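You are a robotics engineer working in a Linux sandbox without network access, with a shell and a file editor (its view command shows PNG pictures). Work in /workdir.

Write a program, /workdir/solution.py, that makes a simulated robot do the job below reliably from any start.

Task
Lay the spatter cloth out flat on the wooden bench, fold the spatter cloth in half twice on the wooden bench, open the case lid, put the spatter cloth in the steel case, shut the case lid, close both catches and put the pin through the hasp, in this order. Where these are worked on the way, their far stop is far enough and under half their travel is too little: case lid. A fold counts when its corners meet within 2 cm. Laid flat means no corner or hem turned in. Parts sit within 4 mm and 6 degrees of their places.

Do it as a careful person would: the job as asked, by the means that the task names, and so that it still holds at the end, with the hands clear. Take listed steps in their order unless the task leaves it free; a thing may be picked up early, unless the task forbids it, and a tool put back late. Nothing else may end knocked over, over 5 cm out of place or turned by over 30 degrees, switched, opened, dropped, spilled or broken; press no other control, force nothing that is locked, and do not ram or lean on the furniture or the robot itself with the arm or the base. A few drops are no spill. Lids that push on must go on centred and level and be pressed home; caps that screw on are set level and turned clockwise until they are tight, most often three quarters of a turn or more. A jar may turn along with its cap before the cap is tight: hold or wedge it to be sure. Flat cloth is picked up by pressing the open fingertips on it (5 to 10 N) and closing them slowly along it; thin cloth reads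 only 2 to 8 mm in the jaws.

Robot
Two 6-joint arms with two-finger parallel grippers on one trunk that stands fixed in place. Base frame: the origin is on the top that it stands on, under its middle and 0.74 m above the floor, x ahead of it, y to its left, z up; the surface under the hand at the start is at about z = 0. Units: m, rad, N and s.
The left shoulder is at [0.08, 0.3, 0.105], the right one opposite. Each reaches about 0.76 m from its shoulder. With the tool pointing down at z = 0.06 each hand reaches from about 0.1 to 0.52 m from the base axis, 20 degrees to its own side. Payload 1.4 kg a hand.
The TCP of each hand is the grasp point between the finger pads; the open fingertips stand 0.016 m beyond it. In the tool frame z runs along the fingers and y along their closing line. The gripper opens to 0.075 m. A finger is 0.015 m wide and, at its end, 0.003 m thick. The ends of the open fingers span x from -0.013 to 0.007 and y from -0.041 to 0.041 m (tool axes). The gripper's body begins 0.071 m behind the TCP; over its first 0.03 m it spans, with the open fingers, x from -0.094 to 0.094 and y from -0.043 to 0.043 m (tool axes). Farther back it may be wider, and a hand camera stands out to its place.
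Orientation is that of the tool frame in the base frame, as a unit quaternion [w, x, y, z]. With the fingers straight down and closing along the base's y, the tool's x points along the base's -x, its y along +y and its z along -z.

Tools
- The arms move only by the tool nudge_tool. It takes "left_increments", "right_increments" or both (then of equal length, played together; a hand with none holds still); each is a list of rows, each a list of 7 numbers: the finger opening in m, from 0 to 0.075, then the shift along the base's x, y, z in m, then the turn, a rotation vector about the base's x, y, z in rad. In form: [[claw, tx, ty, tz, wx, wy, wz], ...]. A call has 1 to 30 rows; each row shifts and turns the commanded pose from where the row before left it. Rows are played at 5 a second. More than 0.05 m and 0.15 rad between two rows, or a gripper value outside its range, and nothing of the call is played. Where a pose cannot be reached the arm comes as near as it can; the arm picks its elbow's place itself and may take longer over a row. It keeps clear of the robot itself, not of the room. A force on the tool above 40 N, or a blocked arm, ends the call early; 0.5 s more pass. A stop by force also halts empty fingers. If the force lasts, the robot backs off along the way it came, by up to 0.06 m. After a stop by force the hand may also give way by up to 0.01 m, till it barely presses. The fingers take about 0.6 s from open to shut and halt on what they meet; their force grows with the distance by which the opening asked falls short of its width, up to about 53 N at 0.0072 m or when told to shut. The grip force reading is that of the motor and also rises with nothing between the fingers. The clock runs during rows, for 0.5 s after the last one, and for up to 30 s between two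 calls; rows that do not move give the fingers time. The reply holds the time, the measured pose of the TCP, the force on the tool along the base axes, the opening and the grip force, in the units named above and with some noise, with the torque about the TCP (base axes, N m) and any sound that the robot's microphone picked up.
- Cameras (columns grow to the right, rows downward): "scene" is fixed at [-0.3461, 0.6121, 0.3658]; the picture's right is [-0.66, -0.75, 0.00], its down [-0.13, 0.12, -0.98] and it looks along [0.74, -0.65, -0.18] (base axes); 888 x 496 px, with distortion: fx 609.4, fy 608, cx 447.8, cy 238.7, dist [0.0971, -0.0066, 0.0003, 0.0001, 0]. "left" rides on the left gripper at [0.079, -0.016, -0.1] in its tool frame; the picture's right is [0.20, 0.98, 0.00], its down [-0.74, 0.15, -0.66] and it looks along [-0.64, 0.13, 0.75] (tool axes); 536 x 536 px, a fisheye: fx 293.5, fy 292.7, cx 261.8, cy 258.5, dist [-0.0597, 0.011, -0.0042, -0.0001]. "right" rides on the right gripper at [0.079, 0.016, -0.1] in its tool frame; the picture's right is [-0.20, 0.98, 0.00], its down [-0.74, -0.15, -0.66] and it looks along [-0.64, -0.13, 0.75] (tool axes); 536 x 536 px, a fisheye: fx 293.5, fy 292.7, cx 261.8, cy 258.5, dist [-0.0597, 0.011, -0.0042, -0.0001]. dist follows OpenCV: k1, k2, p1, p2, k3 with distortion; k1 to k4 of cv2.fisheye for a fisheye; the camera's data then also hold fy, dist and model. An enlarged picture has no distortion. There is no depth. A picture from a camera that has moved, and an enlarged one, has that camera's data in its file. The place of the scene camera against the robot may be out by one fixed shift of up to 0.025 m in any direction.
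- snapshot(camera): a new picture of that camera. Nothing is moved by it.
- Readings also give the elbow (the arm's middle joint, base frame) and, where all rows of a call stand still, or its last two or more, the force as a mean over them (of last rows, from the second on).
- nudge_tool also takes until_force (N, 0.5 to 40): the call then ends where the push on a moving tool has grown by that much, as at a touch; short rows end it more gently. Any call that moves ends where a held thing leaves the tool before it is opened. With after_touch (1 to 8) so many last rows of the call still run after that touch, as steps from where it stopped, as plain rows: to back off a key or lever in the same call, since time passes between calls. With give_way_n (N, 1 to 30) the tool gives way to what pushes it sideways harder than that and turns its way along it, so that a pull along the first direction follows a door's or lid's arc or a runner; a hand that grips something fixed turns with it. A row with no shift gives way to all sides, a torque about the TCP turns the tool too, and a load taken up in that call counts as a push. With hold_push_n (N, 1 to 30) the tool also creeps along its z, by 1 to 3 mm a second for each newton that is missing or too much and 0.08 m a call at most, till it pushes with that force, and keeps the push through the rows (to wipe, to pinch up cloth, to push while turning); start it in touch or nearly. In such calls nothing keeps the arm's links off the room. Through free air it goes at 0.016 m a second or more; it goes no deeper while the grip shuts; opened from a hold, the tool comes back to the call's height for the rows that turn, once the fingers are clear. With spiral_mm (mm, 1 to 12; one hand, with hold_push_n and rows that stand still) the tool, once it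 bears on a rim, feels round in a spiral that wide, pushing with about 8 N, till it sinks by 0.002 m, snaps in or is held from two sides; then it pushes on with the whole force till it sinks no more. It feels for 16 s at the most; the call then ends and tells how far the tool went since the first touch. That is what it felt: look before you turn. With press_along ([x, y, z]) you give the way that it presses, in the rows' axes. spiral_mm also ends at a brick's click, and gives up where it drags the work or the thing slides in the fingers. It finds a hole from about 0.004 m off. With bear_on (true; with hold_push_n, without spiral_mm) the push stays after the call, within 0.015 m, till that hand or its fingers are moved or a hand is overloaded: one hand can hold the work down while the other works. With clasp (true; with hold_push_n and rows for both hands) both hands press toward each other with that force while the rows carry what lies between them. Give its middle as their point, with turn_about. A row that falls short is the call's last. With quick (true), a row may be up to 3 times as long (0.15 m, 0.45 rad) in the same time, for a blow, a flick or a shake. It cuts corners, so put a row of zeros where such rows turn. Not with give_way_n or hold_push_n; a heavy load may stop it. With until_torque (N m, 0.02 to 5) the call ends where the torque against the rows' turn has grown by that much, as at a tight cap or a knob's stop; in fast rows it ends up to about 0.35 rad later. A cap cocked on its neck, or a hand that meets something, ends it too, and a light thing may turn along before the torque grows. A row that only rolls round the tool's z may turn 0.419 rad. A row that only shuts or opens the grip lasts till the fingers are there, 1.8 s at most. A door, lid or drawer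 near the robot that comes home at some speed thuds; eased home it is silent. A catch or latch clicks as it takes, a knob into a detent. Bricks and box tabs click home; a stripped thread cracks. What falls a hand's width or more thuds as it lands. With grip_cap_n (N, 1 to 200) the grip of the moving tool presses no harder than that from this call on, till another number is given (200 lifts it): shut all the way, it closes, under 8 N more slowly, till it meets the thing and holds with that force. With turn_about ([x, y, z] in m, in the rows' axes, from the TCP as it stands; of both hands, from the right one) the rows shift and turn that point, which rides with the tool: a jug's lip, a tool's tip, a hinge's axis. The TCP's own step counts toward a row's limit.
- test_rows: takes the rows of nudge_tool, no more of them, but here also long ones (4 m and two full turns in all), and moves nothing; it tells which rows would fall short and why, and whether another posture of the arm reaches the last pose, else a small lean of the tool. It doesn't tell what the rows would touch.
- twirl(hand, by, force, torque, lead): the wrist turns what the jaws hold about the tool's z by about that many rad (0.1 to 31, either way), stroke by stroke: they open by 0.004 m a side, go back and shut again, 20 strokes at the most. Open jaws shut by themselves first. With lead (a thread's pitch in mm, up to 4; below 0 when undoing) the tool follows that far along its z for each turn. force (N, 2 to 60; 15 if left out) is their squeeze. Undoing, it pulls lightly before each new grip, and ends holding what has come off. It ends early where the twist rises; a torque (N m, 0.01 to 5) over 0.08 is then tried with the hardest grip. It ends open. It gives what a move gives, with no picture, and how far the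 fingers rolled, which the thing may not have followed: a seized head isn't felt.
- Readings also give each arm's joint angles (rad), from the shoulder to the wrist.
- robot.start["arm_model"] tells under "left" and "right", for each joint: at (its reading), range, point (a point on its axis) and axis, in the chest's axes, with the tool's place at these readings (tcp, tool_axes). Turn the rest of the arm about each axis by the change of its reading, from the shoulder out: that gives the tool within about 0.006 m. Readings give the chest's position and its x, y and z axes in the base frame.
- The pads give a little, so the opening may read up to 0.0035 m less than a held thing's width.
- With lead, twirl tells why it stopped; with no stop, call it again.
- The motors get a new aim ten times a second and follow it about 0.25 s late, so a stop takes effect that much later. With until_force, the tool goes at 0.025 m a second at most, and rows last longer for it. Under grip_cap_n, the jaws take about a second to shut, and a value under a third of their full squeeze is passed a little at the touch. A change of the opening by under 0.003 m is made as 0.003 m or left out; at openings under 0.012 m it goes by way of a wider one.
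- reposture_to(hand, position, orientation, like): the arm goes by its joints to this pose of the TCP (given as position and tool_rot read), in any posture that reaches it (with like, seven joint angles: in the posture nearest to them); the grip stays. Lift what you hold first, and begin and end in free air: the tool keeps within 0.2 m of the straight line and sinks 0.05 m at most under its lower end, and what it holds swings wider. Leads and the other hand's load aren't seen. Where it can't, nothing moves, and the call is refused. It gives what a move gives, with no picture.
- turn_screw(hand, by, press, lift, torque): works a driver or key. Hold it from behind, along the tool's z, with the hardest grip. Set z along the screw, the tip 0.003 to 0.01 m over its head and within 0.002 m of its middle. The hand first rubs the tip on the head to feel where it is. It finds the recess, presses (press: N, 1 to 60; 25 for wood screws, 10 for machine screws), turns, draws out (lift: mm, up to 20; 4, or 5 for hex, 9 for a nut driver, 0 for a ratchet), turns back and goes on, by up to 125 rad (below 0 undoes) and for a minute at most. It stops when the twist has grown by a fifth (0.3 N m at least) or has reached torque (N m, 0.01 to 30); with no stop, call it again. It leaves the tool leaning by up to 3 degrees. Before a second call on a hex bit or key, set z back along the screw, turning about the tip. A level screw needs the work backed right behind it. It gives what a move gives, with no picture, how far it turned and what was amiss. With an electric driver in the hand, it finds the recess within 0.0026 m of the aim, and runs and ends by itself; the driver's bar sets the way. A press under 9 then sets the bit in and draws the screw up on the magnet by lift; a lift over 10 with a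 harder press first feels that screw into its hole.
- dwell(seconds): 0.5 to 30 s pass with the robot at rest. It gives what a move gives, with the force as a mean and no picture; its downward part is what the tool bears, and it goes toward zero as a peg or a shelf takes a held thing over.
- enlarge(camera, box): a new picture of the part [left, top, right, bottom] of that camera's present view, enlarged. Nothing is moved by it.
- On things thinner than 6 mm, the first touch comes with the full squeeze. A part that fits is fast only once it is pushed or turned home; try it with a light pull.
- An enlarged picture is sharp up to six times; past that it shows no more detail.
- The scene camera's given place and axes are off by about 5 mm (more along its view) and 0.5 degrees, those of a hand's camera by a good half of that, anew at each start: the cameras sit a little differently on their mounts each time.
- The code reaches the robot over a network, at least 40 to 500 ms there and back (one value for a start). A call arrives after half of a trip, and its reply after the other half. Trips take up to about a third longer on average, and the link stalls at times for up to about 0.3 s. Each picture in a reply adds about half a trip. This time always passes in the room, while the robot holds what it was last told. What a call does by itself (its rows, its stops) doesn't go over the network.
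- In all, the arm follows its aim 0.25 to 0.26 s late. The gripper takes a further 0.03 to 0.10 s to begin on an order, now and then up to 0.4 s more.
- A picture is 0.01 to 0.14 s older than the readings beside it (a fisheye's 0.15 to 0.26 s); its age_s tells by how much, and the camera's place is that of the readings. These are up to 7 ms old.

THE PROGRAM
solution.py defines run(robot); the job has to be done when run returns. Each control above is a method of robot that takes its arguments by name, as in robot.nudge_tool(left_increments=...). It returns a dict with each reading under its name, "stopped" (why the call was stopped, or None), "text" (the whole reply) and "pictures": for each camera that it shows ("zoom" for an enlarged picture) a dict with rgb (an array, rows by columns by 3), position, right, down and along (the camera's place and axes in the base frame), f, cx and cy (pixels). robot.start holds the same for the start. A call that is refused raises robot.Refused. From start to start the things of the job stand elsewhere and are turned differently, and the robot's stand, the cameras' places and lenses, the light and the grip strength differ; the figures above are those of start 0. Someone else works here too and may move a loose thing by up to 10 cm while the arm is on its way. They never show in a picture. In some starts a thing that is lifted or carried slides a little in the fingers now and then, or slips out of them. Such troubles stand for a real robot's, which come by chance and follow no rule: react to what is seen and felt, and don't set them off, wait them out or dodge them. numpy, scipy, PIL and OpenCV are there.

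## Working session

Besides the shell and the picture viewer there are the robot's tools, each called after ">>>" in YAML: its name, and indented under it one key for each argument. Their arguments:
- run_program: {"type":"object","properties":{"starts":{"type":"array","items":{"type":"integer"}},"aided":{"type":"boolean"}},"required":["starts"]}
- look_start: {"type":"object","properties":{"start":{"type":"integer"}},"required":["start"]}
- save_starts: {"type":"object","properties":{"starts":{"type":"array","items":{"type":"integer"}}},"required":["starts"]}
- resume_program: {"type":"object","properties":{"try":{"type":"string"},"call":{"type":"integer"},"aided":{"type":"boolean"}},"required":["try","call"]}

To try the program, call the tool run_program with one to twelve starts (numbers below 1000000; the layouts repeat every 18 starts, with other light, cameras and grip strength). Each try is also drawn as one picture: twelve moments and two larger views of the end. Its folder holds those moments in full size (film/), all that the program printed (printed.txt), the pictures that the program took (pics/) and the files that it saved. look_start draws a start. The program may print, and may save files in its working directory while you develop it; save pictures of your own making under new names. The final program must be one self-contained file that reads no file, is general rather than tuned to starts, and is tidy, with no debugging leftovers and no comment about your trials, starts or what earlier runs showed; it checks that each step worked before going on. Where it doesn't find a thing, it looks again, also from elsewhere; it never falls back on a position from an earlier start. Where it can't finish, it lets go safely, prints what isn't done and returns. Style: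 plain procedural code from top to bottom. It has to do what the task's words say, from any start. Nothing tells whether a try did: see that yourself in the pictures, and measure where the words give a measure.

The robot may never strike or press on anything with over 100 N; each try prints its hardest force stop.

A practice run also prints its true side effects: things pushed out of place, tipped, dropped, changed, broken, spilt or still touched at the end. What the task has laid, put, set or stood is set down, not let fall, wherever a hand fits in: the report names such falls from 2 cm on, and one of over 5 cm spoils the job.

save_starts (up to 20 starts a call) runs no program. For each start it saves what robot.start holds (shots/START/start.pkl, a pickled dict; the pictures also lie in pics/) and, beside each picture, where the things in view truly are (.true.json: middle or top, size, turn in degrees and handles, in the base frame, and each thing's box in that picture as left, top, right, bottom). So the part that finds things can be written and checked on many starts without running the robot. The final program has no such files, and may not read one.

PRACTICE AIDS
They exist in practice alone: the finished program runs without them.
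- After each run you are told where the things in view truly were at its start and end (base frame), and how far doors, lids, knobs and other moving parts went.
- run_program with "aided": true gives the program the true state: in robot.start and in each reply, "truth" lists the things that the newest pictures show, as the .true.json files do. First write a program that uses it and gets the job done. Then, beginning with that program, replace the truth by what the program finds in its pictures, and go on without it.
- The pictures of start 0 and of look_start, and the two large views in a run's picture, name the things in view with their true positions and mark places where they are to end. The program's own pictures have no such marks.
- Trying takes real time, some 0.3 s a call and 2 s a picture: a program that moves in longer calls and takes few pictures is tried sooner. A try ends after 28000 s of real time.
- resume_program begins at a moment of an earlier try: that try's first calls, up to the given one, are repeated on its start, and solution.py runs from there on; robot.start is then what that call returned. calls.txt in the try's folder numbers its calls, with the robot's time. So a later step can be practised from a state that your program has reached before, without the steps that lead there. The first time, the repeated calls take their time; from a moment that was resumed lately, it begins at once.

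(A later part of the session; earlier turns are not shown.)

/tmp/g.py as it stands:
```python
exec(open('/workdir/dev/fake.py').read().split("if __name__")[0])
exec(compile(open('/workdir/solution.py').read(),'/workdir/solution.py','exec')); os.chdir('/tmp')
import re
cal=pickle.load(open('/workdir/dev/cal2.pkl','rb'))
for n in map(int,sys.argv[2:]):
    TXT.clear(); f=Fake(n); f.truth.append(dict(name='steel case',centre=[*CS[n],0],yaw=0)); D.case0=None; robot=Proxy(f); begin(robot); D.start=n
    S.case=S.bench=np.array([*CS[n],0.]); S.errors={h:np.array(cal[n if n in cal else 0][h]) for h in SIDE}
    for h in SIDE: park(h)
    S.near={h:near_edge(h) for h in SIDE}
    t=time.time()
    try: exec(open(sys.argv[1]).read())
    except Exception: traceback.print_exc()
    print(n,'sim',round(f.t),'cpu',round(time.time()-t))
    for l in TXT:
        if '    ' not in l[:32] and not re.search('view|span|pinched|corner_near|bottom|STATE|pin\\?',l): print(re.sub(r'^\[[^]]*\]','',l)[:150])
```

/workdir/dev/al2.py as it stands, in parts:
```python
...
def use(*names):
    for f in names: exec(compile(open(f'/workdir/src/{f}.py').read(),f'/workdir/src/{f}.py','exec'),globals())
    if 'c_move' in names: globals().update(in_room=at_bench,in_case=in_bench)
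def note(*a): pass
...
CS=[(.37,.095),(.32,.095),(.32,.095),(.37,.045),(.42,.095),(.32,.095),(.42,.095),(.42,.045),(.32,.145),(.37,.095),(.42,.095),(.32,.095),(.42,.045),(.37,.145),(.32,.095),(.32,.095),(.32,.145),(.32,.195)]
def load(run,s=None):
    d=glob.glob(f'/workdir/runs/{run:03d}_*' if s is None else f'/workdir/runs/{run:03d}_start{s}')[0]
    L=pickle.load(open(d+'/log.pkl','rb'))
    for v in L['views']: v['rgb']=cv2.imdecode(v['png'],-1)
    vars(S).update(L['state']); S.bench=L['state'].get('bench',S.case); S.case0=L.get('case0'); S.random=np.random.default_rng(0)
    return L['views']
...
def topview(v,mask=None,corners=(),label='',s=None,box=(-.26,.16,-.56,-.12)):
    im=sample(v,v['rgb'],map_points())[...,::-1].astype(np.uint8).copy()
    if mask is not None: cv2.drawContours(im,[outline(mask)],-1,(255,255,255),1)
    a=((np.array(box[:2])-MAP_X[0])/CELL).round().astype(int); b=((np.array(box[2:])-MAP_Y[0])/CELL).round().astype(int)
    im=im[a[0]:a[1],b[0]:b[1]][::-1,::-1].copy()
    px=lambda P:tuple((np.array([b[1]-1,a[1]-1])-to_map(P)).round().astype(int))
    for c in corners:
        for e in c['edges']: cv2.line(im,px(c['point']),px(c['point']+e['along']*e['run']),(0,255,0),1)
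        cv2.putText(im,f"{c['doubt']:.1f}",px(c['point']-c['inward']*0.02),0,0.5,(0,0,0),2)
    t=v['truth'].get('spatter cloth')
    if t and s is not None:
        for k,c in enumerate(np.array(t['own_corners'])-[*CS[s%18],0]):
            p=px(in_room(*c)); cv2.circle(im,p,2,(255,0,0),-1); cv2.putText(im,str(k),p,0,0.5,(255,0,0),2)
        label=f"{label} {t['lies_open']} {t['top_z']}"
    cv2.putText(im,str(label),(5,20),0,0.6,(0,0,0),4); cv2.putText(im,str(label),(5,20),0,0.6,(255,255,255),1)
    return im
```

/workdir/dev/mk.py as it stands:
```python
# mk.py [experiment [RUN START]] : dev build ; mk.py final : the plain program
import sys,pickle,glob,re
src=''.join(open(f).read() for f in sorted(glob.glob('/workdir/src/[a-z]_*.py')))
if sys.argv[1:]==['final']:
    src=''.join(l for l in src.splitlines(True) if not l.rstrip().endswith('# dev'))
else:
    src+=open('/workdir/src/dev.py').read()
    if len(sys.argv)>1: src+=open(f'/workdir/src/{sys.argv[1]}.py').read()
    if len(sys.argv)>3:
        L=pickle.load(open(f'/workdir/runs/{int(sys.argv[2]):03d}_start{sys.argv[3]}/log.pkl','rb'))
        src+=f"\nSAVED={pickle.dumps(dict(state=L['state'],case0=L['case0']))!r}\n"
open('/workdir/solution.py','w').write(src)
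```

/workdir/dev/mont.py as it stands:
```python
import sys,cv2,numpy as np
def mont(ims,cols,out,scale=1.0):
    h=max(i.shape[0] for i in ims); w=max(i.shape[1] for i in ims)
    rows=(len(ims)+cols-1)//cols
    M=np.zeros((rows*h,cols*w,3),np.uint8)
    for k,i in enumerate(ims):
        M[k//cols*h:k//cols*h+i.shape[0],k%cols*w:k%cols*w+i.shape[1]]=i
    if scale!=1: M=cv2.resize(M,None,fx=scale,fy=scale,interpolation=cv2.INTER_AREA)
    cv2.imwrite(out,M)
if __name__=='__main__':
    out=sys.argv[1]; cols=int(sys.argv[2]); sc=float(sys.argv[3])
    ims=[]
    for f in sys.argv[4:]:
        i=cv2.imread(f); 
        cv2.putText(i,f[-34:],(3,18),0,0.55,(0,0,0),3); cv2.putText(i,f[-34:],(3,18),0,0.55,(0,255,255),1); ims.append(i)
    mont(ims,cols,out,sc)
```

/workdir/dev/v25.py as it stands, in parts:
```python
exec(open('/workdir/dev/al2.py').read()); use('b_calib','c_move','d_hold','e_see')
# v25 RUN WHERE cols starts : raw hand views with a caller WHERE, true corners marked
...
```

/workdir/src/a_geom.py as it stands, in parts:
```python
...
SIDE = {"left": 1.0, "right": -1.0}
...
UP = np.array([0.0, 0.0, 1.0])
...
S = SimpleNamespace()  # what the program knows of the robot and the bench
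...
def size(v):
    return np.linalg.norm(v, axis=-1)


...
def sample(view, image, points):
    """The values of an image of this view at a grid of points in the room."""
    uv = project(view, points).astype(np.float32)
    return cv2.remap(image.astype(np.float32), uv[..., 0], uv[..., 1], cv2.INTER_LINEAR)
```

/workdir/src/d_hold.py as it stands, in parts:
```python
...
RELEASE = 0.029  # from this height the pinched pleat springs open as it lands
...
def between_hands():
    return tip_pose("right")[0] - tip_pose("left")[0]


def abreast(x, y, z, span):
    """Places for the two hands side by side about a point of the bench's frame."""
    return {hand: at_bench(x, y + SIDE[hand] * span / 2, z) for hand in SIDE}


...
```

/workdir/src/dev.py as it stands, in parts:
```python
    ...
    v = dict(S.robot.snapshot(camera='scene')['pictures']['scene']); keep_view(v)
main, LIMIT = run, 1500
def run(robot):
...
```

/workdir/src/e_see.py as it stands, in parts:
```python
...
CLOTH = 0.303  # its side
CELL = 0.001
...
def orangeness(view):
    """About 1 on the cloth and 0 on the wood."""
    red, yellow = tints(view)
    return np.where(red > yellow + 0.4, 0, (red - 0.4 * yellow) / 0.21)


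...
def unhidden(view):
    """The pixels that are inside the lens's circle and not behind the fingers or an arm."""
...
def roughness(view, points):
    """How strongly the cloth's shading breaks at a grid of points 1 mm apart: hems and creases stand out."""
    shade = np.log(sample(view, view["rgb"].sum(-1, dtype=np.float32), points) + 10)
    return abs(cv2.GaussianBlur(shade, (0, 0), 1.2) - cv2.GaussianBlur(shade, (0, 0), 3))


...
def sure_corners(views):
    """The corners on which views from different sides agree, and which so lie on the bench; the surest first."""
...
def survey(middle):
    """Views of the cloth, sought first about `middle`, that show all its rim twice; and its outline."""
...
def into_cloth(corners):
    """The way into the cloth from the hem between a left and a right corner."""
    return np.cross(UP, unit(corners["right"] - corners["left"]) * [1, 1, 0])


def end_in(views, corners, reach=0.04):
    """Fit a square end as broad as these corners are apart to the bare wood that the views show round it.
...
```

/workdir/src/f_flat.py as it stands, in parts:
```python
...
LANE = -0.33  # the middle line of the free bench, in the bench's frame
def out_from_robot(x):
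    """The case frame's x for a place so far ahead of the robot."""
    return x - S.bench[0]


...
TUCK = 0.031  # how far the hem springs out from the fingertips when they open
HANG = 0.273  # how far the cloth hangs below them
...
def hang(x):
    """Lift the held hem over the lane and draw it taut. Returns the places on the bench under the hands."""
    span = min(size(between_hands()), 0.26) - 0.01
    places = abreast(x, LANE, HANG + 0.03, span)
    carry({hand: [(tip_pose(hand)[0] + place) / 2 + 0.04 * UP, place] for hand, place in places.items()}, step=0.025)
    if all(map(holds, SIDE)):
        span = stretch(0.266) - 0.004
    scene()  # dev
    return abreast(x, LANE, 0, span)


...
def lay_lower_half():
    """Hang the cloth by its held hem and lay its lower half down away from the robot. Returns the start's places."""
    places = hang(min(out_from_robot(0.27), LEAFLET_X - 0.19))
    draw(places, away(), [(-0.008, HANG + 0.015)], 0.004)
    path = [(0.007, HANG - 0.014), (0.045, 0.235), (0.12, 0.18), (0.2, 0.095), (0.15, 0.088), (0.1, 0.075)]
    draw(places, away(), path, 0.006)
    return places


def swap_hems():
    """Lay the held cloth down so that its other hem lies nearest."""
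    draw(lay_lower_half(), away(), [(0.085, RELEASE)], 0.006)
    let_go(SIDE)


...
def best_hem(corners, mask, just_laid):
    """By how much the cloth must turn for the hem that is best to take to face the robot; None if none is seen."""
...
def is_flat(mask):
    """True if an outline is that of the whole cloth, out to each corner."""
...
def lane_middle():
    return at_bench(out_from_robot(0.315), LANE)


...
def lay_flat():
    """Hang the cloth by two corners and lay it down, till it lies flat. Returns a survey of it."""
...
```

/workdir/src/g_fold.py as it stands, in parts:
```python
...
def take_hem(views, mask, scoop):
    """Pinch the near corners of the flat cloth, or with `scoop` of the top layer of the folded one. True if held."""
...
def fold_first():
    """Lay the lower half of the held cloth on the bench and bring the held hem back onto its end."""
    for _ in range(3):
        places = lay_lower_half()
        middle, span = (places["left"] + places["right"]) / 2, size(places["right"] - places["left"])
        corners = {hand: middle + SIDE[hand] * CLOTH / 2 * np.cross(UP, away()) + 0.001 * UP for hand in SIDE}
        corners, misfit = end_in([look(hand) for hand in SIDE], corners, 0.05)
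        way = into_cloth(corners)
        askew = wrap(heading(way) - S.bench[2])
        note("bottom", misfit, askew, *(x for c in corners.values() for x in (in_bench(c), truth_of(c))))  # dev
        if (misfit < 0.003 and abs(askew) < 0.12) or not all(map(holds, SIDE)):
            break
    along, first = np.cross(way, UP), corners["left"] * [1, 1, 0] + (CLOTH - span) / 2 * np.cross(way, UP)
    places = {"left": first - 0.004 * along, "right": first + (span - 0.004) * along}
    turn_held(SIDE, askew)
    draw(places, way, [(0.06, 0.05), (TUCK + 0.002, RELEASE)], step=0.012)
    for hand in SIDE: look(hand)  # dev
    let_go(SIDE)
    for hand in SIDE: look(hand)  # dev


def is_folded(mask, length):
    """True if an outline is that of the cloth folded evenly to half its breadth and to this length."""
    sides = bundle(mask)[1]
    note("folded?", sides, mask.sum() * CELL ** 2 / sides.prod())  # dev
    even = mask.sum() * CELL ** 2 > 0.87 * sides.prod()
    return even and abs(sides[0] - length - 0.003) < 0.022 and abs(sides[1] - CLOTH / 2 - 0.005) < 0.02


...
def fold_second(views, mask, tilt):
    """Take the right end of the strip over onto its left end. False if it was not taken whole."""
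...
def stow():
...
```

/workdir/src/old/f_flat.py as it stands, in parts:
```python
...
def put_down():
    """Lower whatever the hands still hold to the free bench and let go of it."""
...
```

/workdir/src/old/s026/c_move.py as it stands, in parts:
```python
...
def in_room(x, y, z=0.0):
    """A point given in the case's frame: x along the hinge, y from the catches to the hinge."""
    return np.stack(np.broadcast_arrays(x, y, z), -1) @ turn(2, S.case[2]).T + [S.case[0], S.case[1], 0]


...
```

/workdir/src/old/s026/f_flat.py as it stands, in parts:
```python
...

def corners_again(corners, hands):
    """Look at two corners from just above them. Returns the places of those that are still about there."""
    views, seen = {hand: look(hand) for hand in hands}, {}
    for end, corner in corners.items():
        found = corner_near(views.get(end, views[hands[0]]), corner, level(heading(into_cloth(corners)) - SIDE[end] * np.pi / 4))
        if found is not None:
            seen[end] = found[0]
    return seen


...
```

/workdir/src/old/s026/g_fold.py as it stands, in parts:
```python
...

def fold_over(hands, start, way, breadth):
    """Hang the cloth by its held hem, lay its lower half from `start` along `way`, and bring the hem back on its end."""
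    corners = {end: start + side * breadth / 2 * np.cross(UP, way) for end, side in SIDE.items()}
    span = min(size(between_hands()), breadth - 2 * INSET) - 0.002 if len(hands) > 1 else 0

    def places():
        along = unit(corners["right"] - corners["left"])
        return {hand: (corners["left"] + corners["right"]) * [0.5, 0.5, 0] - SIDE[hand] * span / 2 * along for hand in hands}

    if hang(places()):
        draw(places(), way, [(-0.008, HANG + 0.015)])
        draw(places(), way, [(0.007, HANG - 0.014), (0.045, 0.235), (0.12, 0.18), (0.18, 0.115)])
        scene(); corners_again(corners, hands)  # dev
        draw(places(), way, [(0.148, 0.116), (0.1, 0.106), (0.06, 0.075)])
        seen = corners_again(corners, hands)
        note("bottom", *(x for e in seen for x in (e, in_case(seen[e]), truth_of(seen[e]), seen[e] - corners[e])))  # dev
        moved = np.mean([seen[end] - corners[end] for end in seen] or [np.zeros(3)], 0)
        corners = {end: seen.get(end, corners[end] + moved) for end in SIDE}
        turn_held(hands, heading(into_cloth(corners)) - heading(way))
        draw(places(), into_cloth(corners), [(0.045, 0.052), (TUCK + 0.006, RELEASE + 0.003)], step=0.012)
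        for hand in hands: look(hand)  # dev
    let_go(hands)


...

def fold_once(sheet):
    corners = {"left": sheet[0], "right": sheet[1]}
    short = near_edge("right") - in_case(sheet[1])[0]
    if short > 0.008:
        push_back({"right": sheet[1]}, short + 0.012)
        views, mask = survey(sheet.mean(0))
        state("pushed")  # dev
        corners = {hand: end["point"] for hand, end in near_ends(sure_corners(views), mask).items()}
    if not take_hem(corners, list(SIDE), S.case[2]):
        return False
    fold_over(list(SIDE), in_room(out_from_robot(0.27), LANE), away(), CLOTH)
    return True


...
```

View /workdir/dev/a.png

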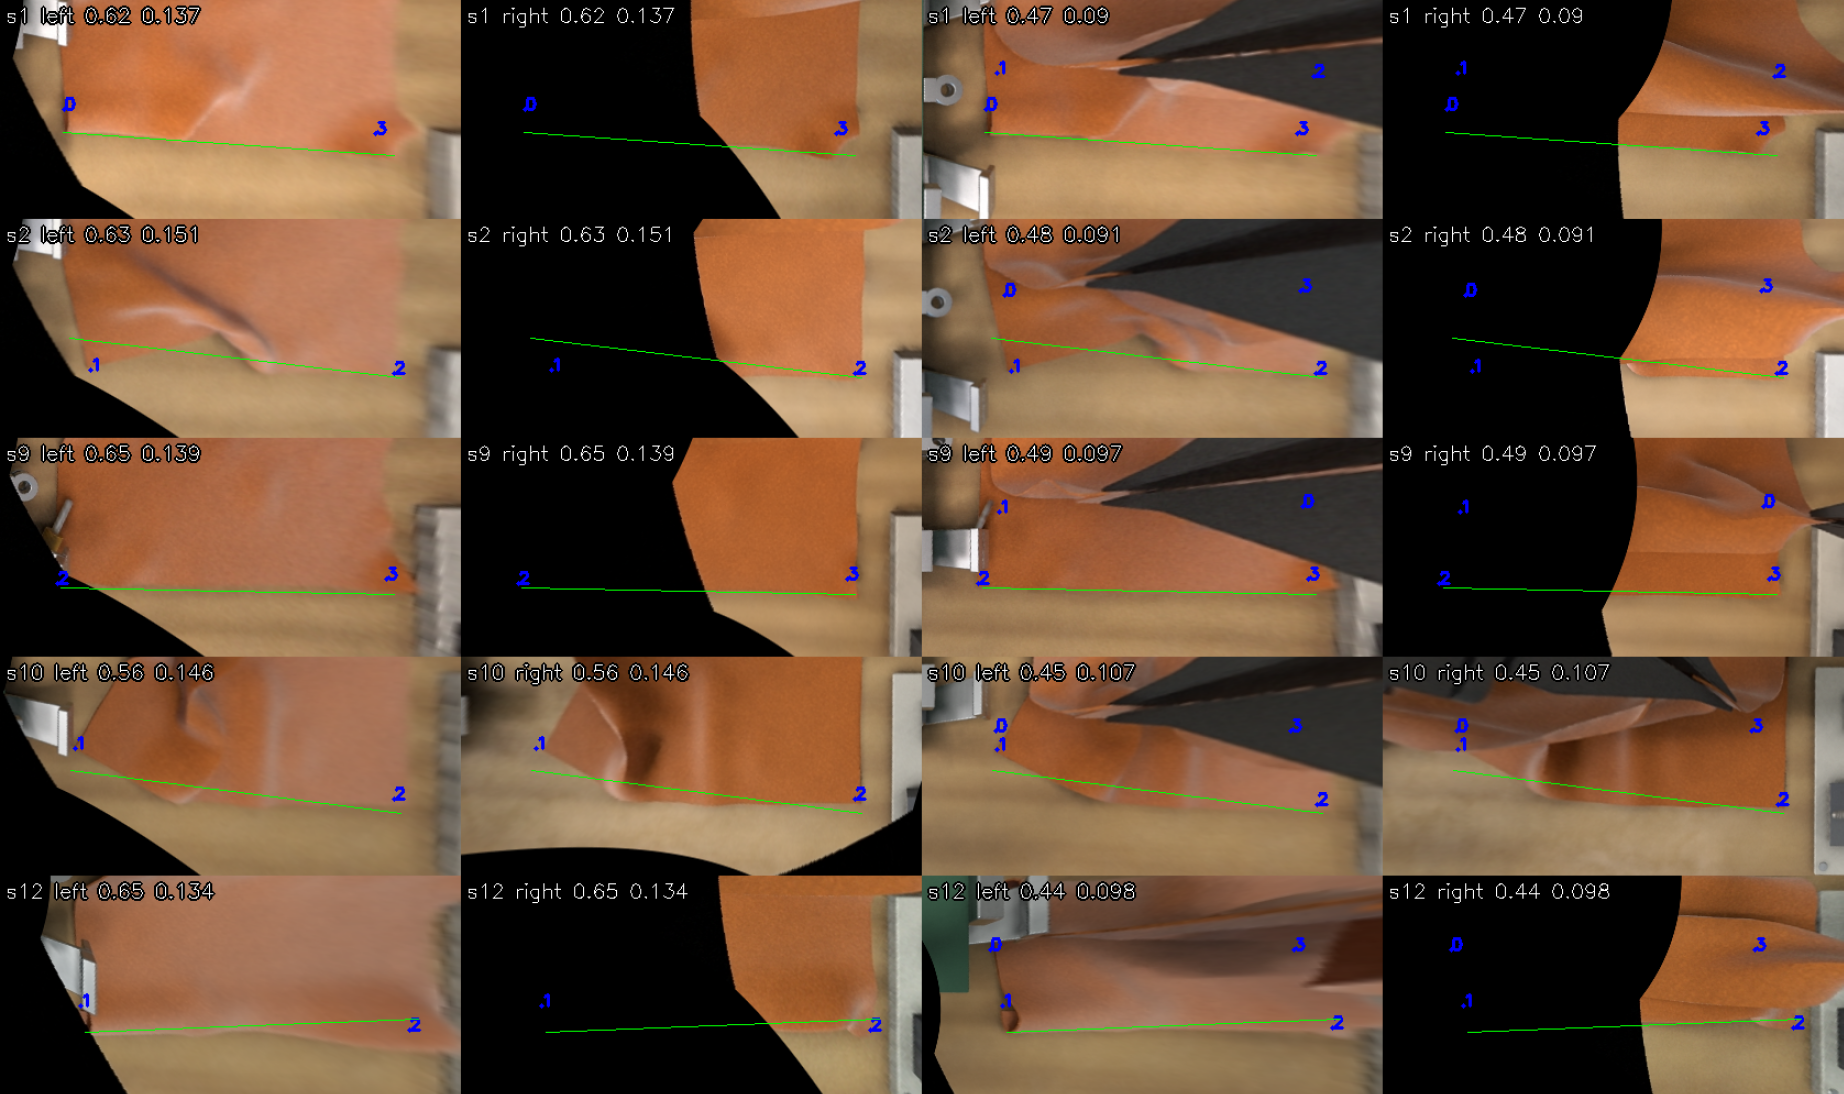

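```bash
cd /workdir; cat > /tmp/e.py <<'E'
exec(open('/workdir/dev/al2.py').read()); use('b_calib','c_move','d_hold','e_see')
ims=[]
for s in (0,1,2,7,9,10,12,17):
    V=load(21,s)
    ix=[i for i,v in enumerate(V) if v['where'][-2:]==['fold_over','corners_again'] and v['where'][0]=='fold_once']
    vs=[V[i] for i in ix[0:2]]; T=in_room(*(np.array(vs[1]['truth']['spatter cloth']['own_corners'])-[*CS[s],0]).T)
    T=T[np.argsort(T[:,2])[:2]]; T=T[np.argsort(-T[:,1])]
    c={h:in_room(.27-S.case[0],-.333+SIDE[h]*.1515,.001) for h in SIDE}
    e,m=end_in(vs,c,.05); way=into_cloth(e); out=[]
    for v in vs:
        ahead,aside=np.arange(-.01,.07,CELL),np.arange(-.01,.163,CELL)
        patch=e[v['hand']]+ahead[:,None,None]*way+SIDE[v['hand']]*aside[:,None]*np.cross(way,UP)
        inner=cv2.erode((sample(v,(orangeness(v)>.5)*unhidden(v),patch)>.99).astype(np.uint8),np.ones((9,9)))>0
        r=roughness(v,patch); out.append(np.percentile(r[inner],[90,99,99.7]))
        ims+=[sample(v,v['rgb'],patch)[::-1,:,::-1].astype(np.uint8).copy(),np.repeat((np.clip(r*inner/.06,0,1)*255).astype(np.uint8)[::-1,:,None],3,2)]
    print(s,round(m,4),((e['left']-T[0])[:2]*1000).round(),((e['right']-T[1])[:2]*1000).round(),out[0].round(3),out[1].round(3))
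mont(ims,8,'/workdir/dev/a.png',1.35)
E
python3 /tmp/e.py
```

```text
0 0.0002 [-0. -3.] [-1. -2.] [0.012 0.021 0.025] [0.008 0.013 0.015]
1 0.0005 [-18.   8.] [-20. -10.] [0.013 0.032 0.044] [0.012 0.02  0.024]
2 0.0027 [30. 29.] [-3.  4.] [0.026 0.051 0.059] [0.009 0.014 0.016]
7 0.0003 [ 1. -4.] [-2. -2.] [0.011 0.018 0.023] [0.009 0.014 0.016]
9 0.0004 [-0. -1.] [-7. -5.] [0.012 0.019 0.024] [0.009 0.015 0.017]
10 0.0053 [-22.  -1.] [ -9. -12.] [0.014 0.049 0.071] [0.012 0.019 0.022]
12 0.0005 [-21.   3.] [-2. -1.] [0.007 0.012 0.014] [0.016 0.028 0.032]
17 1e-04 [ 3. -4.] [ 2. -5.] [0.017 0.027 0.031] [0.009 0.014 0.016]
```

View /workdir/dev/a.png

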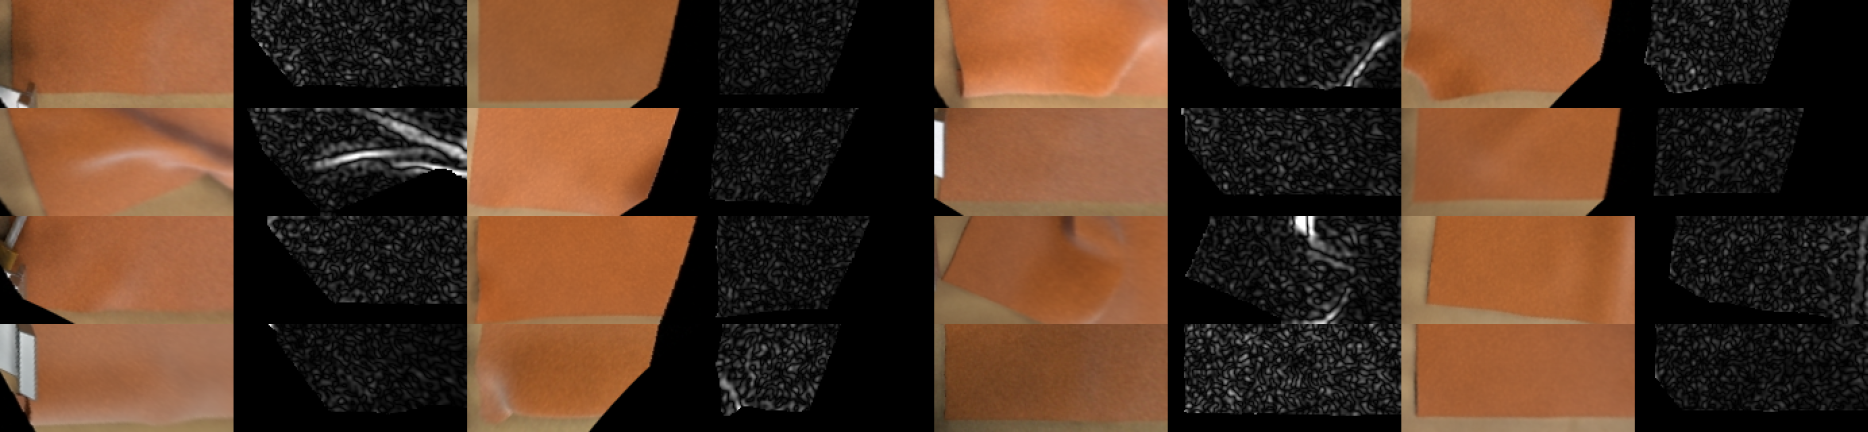

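```bash
cd /workdir; python3 - <<'E'
def sub(f,pairs):
    s=open(f).read()
    for a,b in pairs:
        assert a in s,(f,a)
        s=s.replace(a,b)
    open(f,'w').write(s)
sub('src/f_flat.py',[('[(-0.008, HANG + 0.015)], 0.004','[(-0.018, HANG + 0.014)], 0.004'),
('[(0.007, HANG - 0.014), (0.045, 0.235), (0.12, 0.18), (0.2, 0.095), (0.15, 0.088), (0.1, 0.075)]','[(0.016, HANG - 0.014), (0.055, 0.235), (0.125, 0.18), (0.2, 0.1), (0.145, 0.092)]'),
('[(0.085, RELEASE)], 0.006','[(0.1, 0.065), (0.085, RELEASE)], 0.006')])
sub('src/g_fold.py',[('[(0.06, 0.05), (TUCK + 0.002, RELEASE)]','[(0.1, 0.075), (0.06, 0.05), (TUCK + 0.002, RELEASE)]'),
('misfit < 0.003','misfit < 0.0015')])
E
python3 dev/mk.py; cat > /tmp/t1.py <<'E'
D.start=1
is_bare=lambda *a:False; corner_near=lambda *a:None
V,M=survey(lane_middle())
note(is_flat(M), best_hem(sure_corners(V),M,True))
take_hem(V,M,False); fold_first(); V,M=survey(lane_middle()); is_folded(M,CLOTH); fold_second(V,M,.09); 
S.lid_open=True
try: stow()
except Failed as e: print(e)
put_down()
TXT[:]=[t for t in TXT if ' carry ' not in t or float(t.split('room ')[1].split()[0])<.09 or float(t.split('clear ')[1].split()[0])<.008 ]
E
python3 /tmp/g.py /tmp/t1.py 17 2>&1 | cut -c1-150 | head -40; cat > /tmp/t2.py <<'E'
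D.start=1
is_bare=lambda *a:False
LIMIT=330
lay_flat()
TXT[:]=[t for t in TXT if ' carry ' not in t]
E
python3 /tmp/g.py /tmp/t2.py 3 2>&1 | grep -v " carry " | cut -c1-150 | tail -32
```

```text
LIMIT right [ 0.0316 -0.5827  1.5415  1.5487 -0.5091 -1.5196] [ 0.2401 -0.2516  0.3201]
LIMIT right [ 0.0316 -0.5827  1.5415  1.5487 -0.5091 -1.5196] [ 0.2401 -0.2516  0.3201]
LIMIT right [ 0.0316 -0.5827  1.5415  1.5487 -0.5091 -1.5196] [ 0.2401 -0.2516  0.3201]
LIMIT right [-0.0039 -0.5781  1.5366  1.5655 -0.5299 -1.5527] [ 0.2401 -0.2546  0.3201]
LIMIT right [-0.0039 -0.5781  1.5366  1.5655 -0.5299 -1.5527] [ 0.2401 -0.2546  0.3201]
LIMIT right [-0.0039 -0.5781  1.5366  1.5655 -0.5299 -1.5527] [ 0.2401 -0.2546  0.3201]
LIMIT right [-0.0393 -0.573   1.5315  1.583  -0.5502 -1.5866] [ 0.2401 -0.2576  0.3201]
LIMIT right [-0.0393 -0.573   1.5315  1.583  -0.5502 -1.5866] [ 0.2401 -0.2576  0.3201]
LIMIT right [-0.0393 -0.573   1.5315  1.583  -0.5502 -1.5866] [ 0.2401 -0.2576  0.3201]
LIMIT right [-0.0747 -0.5674  1.5261  1.6011 -0.5699 -1.6213] [ 0.2401 -0.2606  0.3201]
LIMIT right [-0.0747 -0.5674  1.5261  1.6011 -0.5699 -1.6213] [ 0.2401 -0.2606  0.3201]
LIMIT right [-0.0747 -0.5674  1.5261  1.6011 -0.5699 -1.6213] [ 0.2401 -0.2606  0.3201]
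LIMIT right [-0.1098 -0.5612  1.5205  1.6199 -0.5889 -1.6566] [ 0.2401 -0.2636  0.3201]
LIMIT right [-0.1098 -0.5612  1.5205  1.6199 -0.5889 -1.6566] [ 0.2401 -0.2636  0.3201]
LIMIT right [-0.1098 -0.5612  1.5205  1.6199 -0.5889 -1.6566] [ 0.2401 -0.2636  0.3201]
LIMIT right [-0.1447 -0.5546  1.5147  1.6392 -0.6072 -1.6925] [ 0.2401 -0.2666  0.3201]
LIMIT right [-0.1447 -0.5546  1.5147  1.6392 -0.6072 -1.6925] [ 0.2401 -0.2666  0.3201]
LIMIT right [-0.1447 -0.5546  1.5147  1.6392 -0.6072 -1.6925] [ 0.2401 -0.2666  0.3201]
LIMIT right [-0.1793 -0.5474  1.5088  1.6591 -0.6247 -1.729 ] [ 0.2401 -0.2696  0.3201]
LIMIT right [-0.1793 -0.5474  1.5088  1.6591 -0.6247 -1.729 ] [ 0.2401 -0.2696  0.3201]
LIMIT right [-0.1793 -0.5474  1.5088  1.6591 -0.6247 -1.729 ] [ 0.2401 -0.2696  0.3201]
LIMIT right [-0.2134 -0.5399  1.5026  1.6795 -0.6414 -1.7659] [ 0.2401 -0.2726  0.3201]
LIMIT right [-0.2134 -0.5399  1.5026  1.6795 -0.6414 -1.7659] [ 0.2401 -0.2726  0.3201]
LIMIT right [-0.2134 -0.5399  1.5026  1.6795 -0.6414 -1.7659] [ 0.2401 -0.2726  0.3201]
LIMIT right [-0.0138 -0.5696  1.5313  1.6114 -0.4285 -1.5427] [ 0.2347 -0.2733  0.3108]
LIMIT right [ 0.197  -0.601   1.5615  1.5394 -0.2035 -1.3069] [ 0.233  -0.2736  0.3088]
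the cloth is not in the case
17 sim 373 cpu 76
 flat? 0.3149 [0.1414,0.1846,0.1603,0.1922] [0.231,0.2508]
 hem 5.687 2.771 c2:51 c1:85
 hem 7.041 -1.95 c3:36 c2:51
 hem 7.223 -0.272 c0:67 c3:36
 hem 8.425 1.142 c1:85 c0:67
 hem 16.05 0.324 c1:85 c3:36
 hem 17.58 2.11 c2:51 c0:67
 hem 17.75 -2.818 c3:36 c1:85
 False 2.771
 take 0.8799 1 0 0
 carry right room -0.1435 clear 0.1103 jump 0.8226 z [0.65,0.2,-0.74] y [-0.75,0.31,-0.58]
 carry right room 0.08831 clear 0.03735 jump 0.07688 z [0.01,0.44,-0.9] y [-1.0,-0.04,-0.03]
              ~~~~~~~~~~~~~~~~~~^^^^^^^^^^^^^^^^^^^^^^^^^^^^^^^^^^^^^^^^^^^^^^^^^^^^^^^^^^^^^^^^^^^^^^^^^^^^^
  File "/workdir/solution.py", line 1927, in call
    if S.reply['clock'] > LIMIT and not getattr(D, 'over', 0): D.over = 1; raise RuntimeError('time')
                                                                           ^^^^^^^^^^^^^^^^^^^^^^^^^^
RuntimeError: time
3 sim 331 cpu 49
 flat? 0.3148 [0.1409,0.1856,0.1593,0.1918] [0.2307,0.2508]
 turn 1.393 0.006128
 to_turn 1.211
 turn 1.393 0.006128
 to_turn 1.211
 turn 1.393 0.006129
 to_turn 1.211
 ends 0.1864 c0:67 1.517 0 c3:36 1.135 0
 drag left -0.03665 [-0.1312,-0.269,0.0] [-0.185,-0.199,0.0] right 0.0161 [-0.0911,-0.4211,-0.0] [-0.185,-0.461,0.0]
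 ends 0.1867 c0:67 1.575 0 c3:36 1.347 0
 drag left 0.08496 [-0.1312,-0.269,0.0] [-0.185,-0.199,0.0] right 0.09384 [-0.0911,-0.4212,-0.0] [-0.185,-0.461,0.0]
 ends 0.1869 c0:67 1.539 0 c3:36 1.31 0
 take 0.8224 1 0.08427 0.04668
 LAY
 flat? 0.3147 [0.1419,0.1856,0.1603,0.1918] [0.2315,0.2511]
 hem 5.823 2.768 c2:51 c1:86
 hem 7.102 -1.951 c3:36 c2:51
 hem 7.176 -0.2717 c0:67 c3:36
 hem 8.368 1.136 c1:86 c0:67
 hem 15.92 0.3202 c1:86 c3:36
 hem 17.67 -2.821 c3:36 c1:86
 hem 17.75 2.11 c2:51 c0:67
 ends 0.1868 c0:67 1.519 0 c3:36 1.262 0
 drag left -0.03641 [-0.1309,-0.2689,0.0] [-0.185,-0.199,0.0] right 0.03943 [-0.0906,-0.4211,0.0] [-0.185,-0.461,0.0]
 ends 0.1867 c0:67 1.679 0 c3:36 1.225 0
 drag left 0.1228 [-0.1313,-0.2687,0.0] [-0.185,-0.199,0.0] right -0.02245 [-0.0907,-0.4211,0.0] [-0.185,-0.461,0.0]
```

```bash
cd /workdir; python3 - <<'E'
def sub(f,pairs):
    s=open(f).read()
    for a,b in pairs:
        assert a in s,(f,a)
        s=s.replace(a,b)
    open(f,'w').write(s)
sub('src/f_flat.py',[('''Returns the places on the bench under the hands."""
    span = min(size(between_hands()), 0.26) - 0.01
    places = abreast(x, LANE, HANG + 0.03, span)''','''Returns the places at x on the bench for the hands."""
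    span = min(size(between_hands()), 0.26) - 0.01
    places = abreast(max(x, out_from_robot(0.31)), LANE, HANG + 0.03, span)'''),
('[(-0.018, HANG + 0.014)], 0.004)','[(-0.018, HANG + 0.014)], 0.004, step=0.012)')])
sub('src/dev.py',[('run, 1500','run, 1250')])
E
python3 dev/mk.py; cat > /tmp/t1.py <<'E'
D.start=1
is_bare=lambda *a:False; corner_near=lambda *a:None
V,M=survey(lane_middle())
take_hem(V,M,False); fold_first(); V,M=survey(lane_middle()); is_folded(M,CLOTH); fold_second(V,M,.09); 
TXT[:]=[t for t in TXT if ' carry ' not in t or float(t.split('room ')[1].split()[0])<.09 or float(t.split('clear ')[1].split()[0])<.008 ]
E
python3 /tmp/g.py /tmp/t1.py 17 16 2>&1 | cut -c1-150 | head -30
```

```text
LIMIT right [-0.0366 -0.341   1.3976  1.5452 -0.5113 -1.5894] [ 0.3013 -0.2658  0.3206]
LIMIT right [-0.0366 -0.341   1.3976  1.5452 -0.5113 -1.5894] [ 0.3013 -0.2658  0.3206]
LIMIT right [-0.0366 -0.341   1.3976  1.5452 -0.5113 -1.5894] [ 0.3013 -0.2658  0.3206]
LIMIT right [-0.0561 -0.3378  1.394   1.5551 -0.5212 -1.6087] [ 0.3013 -0.2688  0.3206]
LIMIT right [-0.0561 -0.3378  1.394   1.5551 -0.5212 -1.6087] [ 0.3013 -0.2688  0.3206]
LIMIT right [-0.0561 -0.3378  1.394   1.5551 -0.5212 -1.6087] [ 0.3013 -0.2688  0.3206]
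LIMIT right [-0.0756 -0.3343  1.3902  1.5652 -0.531  -1.6281] [ 0.3013 -0.2718  0.3206]
LIMIT right [-0.0756 -0.3343  1.3902  1.5652 -0.531  -1.6281] [ 0.3013 -0.2718  0.3206]
LIMIT right [-0.0756 -0.3343  1.3902  1.5652 -0.531  -1.6281] [ 0.3013 -0.2718  0.3206]
17 sim 148 cpu 34
 take 0.8799 1 0 0
 carry right room -0.02922 clear 0.1153 jump 0.3194 z [0.64,0.2,-0.74] y [-0.76,0.26,-0.59]
 carry right room 0.08471 clear 0.03737 jump 0.1142 z [0.01,0.43,-0.9] y [-1.0,-0.05,-0.04]
 carry right room 0.07816 clear 0.117 jump 0.3698 z [0.66,0.18,-0.73] y [-0.75,0.17,-0.64]
 carry right room 0.07816 clear 0.03737 jump 0.07701 z [0.02,0.43,-0.9] y [-1.0,-0.04,-0.04]
 carry right room 0.08885 clear 0.1122 jump 0.312 z [0.62,0.24,-0.74] y [-0.77,0.38,-0.52]
 carry right room 0.08885 clear 0.03729 jump 0.07374 z [0.01,0.44,-0.9] y [-1.0,-0.04,-0.03]
 folded? [0.1937,0.1618] 0.9209
 take_edge 0.000476 [-0.0336,0.0834,-0.996]
 left behind 0.9414 1
16 sim 144 cpu 35
 take 0.5487 1 0 0
 carry right room 0.01807 clear 0.1237 jump 0.3456 z [0.63,0.03,-0.77] y [-0.74,0.31,-0.59]
 folded? [0.1943,0.1625] 0.9156
 take_edge 0.001586 [-0.0336,0.0833,-0.996]
 left behind 0.9253 1
```

>>> run_program:
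  starts: [108,109,110,111,112,115,116,117,118,120,121,125]
  aided: true

```text
start 108: the program crashed; ended at 0 s after 0 calls; force stops 0; side effects: none; picture: runs/027_start108/film.png
truly, at the start (base frame, m): spatter cloth middle [0.361, -0.178, 0.016], its own corners [[0.397, -0.097, 0.001], [0.461, -0.24, 0.001], [0.394, -0.152, 0.048], [0.254, -0.112, 0.001]], 30% lying open; wooden bench top [0.295, 0.2, 0.0], turned 90.0 degrees; case lid middle [0.37, 0.088, 0.054], turned to -0.0 degrees (shut 0.0, open 102.0); steel case top [0.37, 0.095, 0.004], turned 0.0 degrees; locking pin middle [0.114, 0.11, 0.008], turned 70.0 degrees; bracket rib middle [0.435, 0.34, 0.041], turned -90.0 degrees; clamp nut middle [0.345, 0.332, 0.022], turned -90.0 degrees; clamp strap middle [0.375, 0.39, 0.025], turned -90.0 degrees; clamp nut middle [0.27, 0.332, 0.022], turned -90.0 degrees; clamp strap middle [0.375, 0.446, 0.025], turned -90.0 degrees; box leaflet middle [0.589, -0.31, 0.133], turned -90.0 degrees; heel pin middle [0.26, 0.39, 0.025], turned -90.0 degrees; stop pin middle [0.2, 0.334, 0.035], turned -90.0 degrees; heel pin middle [0.26, 0.446, 0.025], turned -90.0 degrees; tee weld sample middle [0.295, -0.465, 0.022], turned -90.0 degrees; steel case middle [0.356, 0.083, 0.025], turned 0.0 degrees
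truly, at the end (base frame, m): spatter cloth middle [0.361, -0.178, 0.016], its own corners [[0.397, -0.097, 0.001], [0.461, -0.24, 0.001], [0.394, -0.152, 0.048], [0.254, -0.112, 0.001]], 30% lying open; wooden bench top [0.295, 0.2, 0.0], turned 90.0 degrees; case lid middle [0.37, 0.088, 0.054], turned to -0.0 degrees (shut 0.0, open 102.0); steel case top [0.37, 0.095, 0.004], turned 0.0 degrees; locking pin middle [0.114, 0.11, 0.008], turned 70.0 degrees; bracket rib middle [0.435, 0.34, 0.041], turned -90.0 degrees; clamp nut middle [0.345, 0.332, 0.022], turned -90.0 degrees; clamp strap middle [0.375, 0.39, 0.025], turned -90.0 degrees; clamp nut middle [0.27, 0.332, 0.022], turned -90.0 degrees; clamp strap middle [0.375, 0.446, 0.025], turned -90.0 degrees; box leaflet middle [0.589, -0.31, 0.133], turned -90.0 degrees; heel pin middle [0.26, 0.39, 0.025], turned -90.0 degrees; stop pin middle [0.2, 0.334, 0.035], turned -90.0 degrees; heel pin middle [0.26, 0.446, 0.025], turned -90.0 degrees; tee weld sample middle [0.295, -0.465, 0.022], turned -90.0 degrees; steel case middle [0.356, 0.083, 0.025], turned 0.0 degrees
truly, parts that move: case lid turns from 0 (shut) to 102 (open) degrees: -0 at the start, -0 to -0 on the way, -0 at the end
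Traceback (most recent call last):
  File "solution.py", line 1945, in run
    robot = Proxy(robot)
  File "solution.py", line 1924, in __init__
    D.truth = {k: BLANK for k in ('spatter cloth', 'steel case', 'case lid', 'locking pin')}; take_truth(robot.start)
                                                                                              ~~~~~~~~~~^^^^^^^^^^^^^
  File "solution.py", line 1920, in take_truth
    if D.case0 is None and D.truth['steel case'] is not BLANK: D.case0 = np.array(D.truth['steel case']['centre']) * [1, 1, 0]
                                                                                  ~~~~~~~~~~~~~~~~~~~~~^^^^^^^^^^
KeyError: 'centre'

start 109: the program crashed; ended at 0 s after 0 calls; force stops 0; side effects: none; picture: runs/027_start109/film.png
truly, at the start (base frame, m): spatter cloth middle [0.239, -0.253, 0.018], its own corners [[0.292, -0.187, 0.001], [0.304, -0.342, 0.001], [0.251, -0.241, 0.054], [0.171, -0.159, 0.001]], 29% lying open; wooden bench top [0.245, 0.2, 0.0], turned 90.0 degrees; case lid middle [0.32, 0.088, 0.054], turned to -0.0 degrees (shut 0.0, open 102.0); steel case top [0.32, 0.095, 0.004], turned 0.0 degrees; locking pin middle [0.138, 0.087, 0.008], turned -28.0 degrees; bracket rib middle [0.385, 0.34, 0.041], turned -90.0 degrees; box leaflet middle [0.539, -0.31, 0.133], turned -90.0 degrees; clamp nut middle [0.295, 0.332, 0.022], turned -90.0 degrees; clamp strap middle [0.325, 0.39, 0.025], turned -90.0 degrees; clamp strap middle [0.325, 0.446, 0.025], turned -90.0 degrees; clamp nut middle [0.22, 0.332, 0.022], turned -90.0 degrees; heel pin middle [0.21, 0.39, 0.025], turned -90.0 degrees; steel case middle [0.306, 0.083, 0.025], turned 0.0 degrees; tee weld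 sample middle [0.245, -0.465, 0.022], turned -90.0 degrees; heel pin middle [0.21, 0.446, 0.025], turned -90.0 degrees; far case catch middle [0.39, -0.053, 0.03], turned to 50.0 degrees (shut 0.0, open 50.0)
truly, at the end (base frame, m): spatter cloth middle [0.239, -0.253, 0.018], its own corners [[0.292, -0.187, 0.001], [0.304, -0.342, 0.001], [0.251, -0.241, 0.054], [0.171, -0.159, 0.001]], 29% lying open; wooden bench top [0.245, 0.2, 0.0], turned 90.0 degrees; case lid middle [0.32, 0.088, 0.054], turned to -0.0 degrees (shut 0.0, open 102.0); steel case top [0.32, 0.095, 0.004], turned 0.0 degrees; locking pin middle [0.138, 0.087, 0.008], turned -28.0 degrees; bracket rib middle [0.385, 0.34, 0.041], turned -90.0 degrees; box leaflet middle [0.539, -0.31, 0.133], turned -90.0 degrees; clamp nut middle [0.295, 0.332, 0.022], turned -90.0 degrees; clamp strap middle [0.325, 0.39, 0.025], turned -90.0 degrees; clamp strap middle [0.325, 0.446, 0.025], turned -90.0 degrees; clamp nut middle [0.22, 0.332, 0.022], turned -90.0 degrees; heel pin middle [0.21, 0.39, 0.025], turned -90.0 degrees; steel case middle [0.306, 0.083, 0.025], turned 0.0 degrees; tee weld sample middle [0.245, -0.465, 0.022], turned -90.0 degrees; heel pin middle [0.21, 0.446, 0.025], turned -90.0 degrees; far case catch middle [0.39, -0.053, 0.03], turned to 50.0 degrees (shut 0.0, open 50.0)
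truly, parts that move: case lid turns from 0 (shut) to 102 (open) degrees: -0 at the start, -0 to -0 on the way, -0 at the end; far case catch turns from 0 (shut) to 50 (open) degrees: 50 at the start, 50 to 50 on the way, 50 at the end
Traceback (most recent call last):
  File "solution.py", line 1945, in run
    robot = Proxy(robot)
  File "solution.py", line 1924, in __init__
    D.truth = {k: BLANK for k in ('spatter cloth', 'steel case', 'case lid', 'locking pin')}; take_truth(robot.start)
                                                                                              ~~~~~~~~~~^^^^^^^^^^^^^
  File "solution.py", line 1920, in take_truth
    if D.case0 is None and D.truth['steel case'] is not BLANK: D.case0 = np.array(D.truth['steel case']['centre']) * [1, 1, 0]
                                                                                  ~~~~~~~~~~~~~~~~~~~~~^^^^^^^^^^
KeyError: 'centre'

start 110: the program crashed; ended at 0 s after 0 calls; force stops 0; side effects: none; picture: runs/027_start110/film.png
truly, at the start (base frame, m): spatter cloth middle [0.256, -0.228, 0.018], its own corners [[0.28, -0.148, 0.001], [0.352, -0.274, 0.001], [0.302, -0.223, 0.034], [0.147, -0.174, 0.001]], 28% lying open; wooden bench top [0.245, 0.2, 0.0], turned 90.0 degrees; case lid middle [0.32, 0.088, 0.054], turned to -0.0 degrees (shut 0.0, open 102.0); steel case top [0.32, 0.095, 0.004], turned 0.0 degrees; bracket rib middle [0.385, 0.34, 0.041], turned -90.0 degrees; box leaflet middle [0.539, -0.31, 0.133], turned -90.0 degrees; clamp nut middle [0.295, 0.332, 0.022], turned -90.0 degrees; clamp strap middle [0.325, 0.39, 0.025], turned -90.0 degrees; clamp strap middle [0.325, 0.446, 0.025], turned -90.0 degrees; clamp nut middle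 [0.22, 0.332, 0.022], turned -90.0 degrees; heel pin middle [0.21, 0.39, 0.025], turned -90.0 degrees; steel case middle [0.306, 0.083, 0.025], turned 0.0 degrees; tee weld sample middle [0.245, -0.465, 0.022], turned -90.0 degrees; heel pin middle [0.21, 0.446, 0.025], turned -90.0 degrees; far case catch middle [0.39, -0.053, 0.03], turned to 50.0 degrees (shut 0.0, open 50.0); stop pin middle [0.15, 0.334, 0.035], turned -90.0 degrees
truly, at the end (base frame, m): spatter cloth middle [0.256, -0.228, 0.018], its own corners [[0.28, -0.148, 0.001], [0.352, -0.274, 0.001], [0.302, -0.223, 0.034], [0.147, -0.174, 0.001]], 28% lying open; wooden bench top [0.245, 0.2, 0.0], turned 90.0 degrees; case lid middle [0.32, 0.088, 0.054], turned to -0.0 degrees (shut 0.0, open 102.0); steel case top [0.32, 0.095, 0.004], turned 0.0 degrees; bracket rib middle [0.385, 0.34, 0.041], turned -90.0 degrees; box leaflet middle [0.539, -0.31, 0.133], turned -90.0 degrees; clamp nut middle [0.295, 0.332, 0.022], turned -90.0 degrees; clamp strap middle [0.325, 0.39, 0.025], turned -90.0 degrees; clamp strap middle [0.325, 0.446, 0.025], turned -90.0 degrees; clamp nut middle [0.22, 0.332, 0.022], turned -90.0 degrees; heel pin middle [0.21, 0.39, 0.025], turned -90.0 degrees; steel case middle [0.306, 0.083, 0.025], turned 0.0 degrees; tee weld sample middle [0.245, -0.465, 0.022], turned -90.0 degrees; heel pin middle [0.21, 0.446, 0.025], turned -90.0 degrees; far case catch middle [0.39, -0.053, 0.03], turned to 50.0 degrees (shut 0.0, open 50.0); stop pin middle [0.15, 0.334, 0.035], turned -90.0 degrees
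truly, parts that move: case lid turns from 0 (shut) to 102 (open) degrees: -0 at the start, -0 to -0 on the way, -0 at the end; far case catch turns from 0 (shut) to 50 (open) degrees: 50 at the start, 50 to 50 on the way, 50 at the end
Traceback (most recent call last):
  File "solution.py", line 1945, in run
    robot = Proxy(robot)
  File "solution.py", line 1924, in __init__
    D.truth = {k: BLANK for k in ('spatter cloth', 'steel case', 'case lid', 'locking pin')}; take_truth(robot.start)
                                                                                              ~~~~~~~~~~^^^^^^^^^^^^^
  File "solution.py", line 1920, in take_truth
    if D.case0 is None and D.truth['steel case'] is not BLANK: D.case0 = np.array(D.truth['steel case']['centre']) * [1, 1, 0]
                                                                                  ~~~~~~~~~~~~~~~~~~~~~^^^^^^^^^^
KeyError: 'centre'

start 111: the program crashed; ended at 0 s after 0 calls; force stops 0; side effects: none; picture: runs/027_start111/film.png
truly, at the start (base frame, m): spatter cloth middle [0.31, -0.273, 0.018], its own corners [[0.346, -0.193, 0.001], [0.409, -0.331, 0.001], [0.328, -0.26, 0.047], [0.194, -0.226, 0.001]], 29% lying open; wooden bench top [0.295, 0.15, 0.0], turned 90.0 degrees; case lid middle [0.37, 0.038, 0.054], turned to -0.0 degrees (shut 0.0, open 102.0); steel case top [0.37, 0.045, 0.004], turned 0.0 degrees; locking pin middle [0.133, 0.003, 0.008], turned -171.0 degrees; bracket rib middle [0.435, 0.29, 0.041], turned -90.0 degrees; clamp strap middle [0.375, 0.34, 0.025], turned -90.0 degrees; clamp nut middle [0.345, 0.282, 0.022], turned -90.0 degrees; clamp strap middle [0.375, 0.396, 0.025], turned -90.0 degrees; clamp nut middle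 [0.27, 0.282, 0.022], turned -90.0 degrees; heel pin middle [0.26, 0.34, 0.025], turned -90.0 degrees; heel pin middle [0.26, 0.396, 0.025], turned -90.0 degrees; box leaflet middle [0.589, -0.36, 0.133], turned -90.0 degrees; stop pin middle [0.2, 0.284, 0.035], turned -90.0 degrees; stop pin middle [0.2, 0.34, 0.035], turned -90.0 degrees; far case catch middle [0.44, -0.103, 0.03], turned to 50.0 degrees (shut 0.0, open 50.0)
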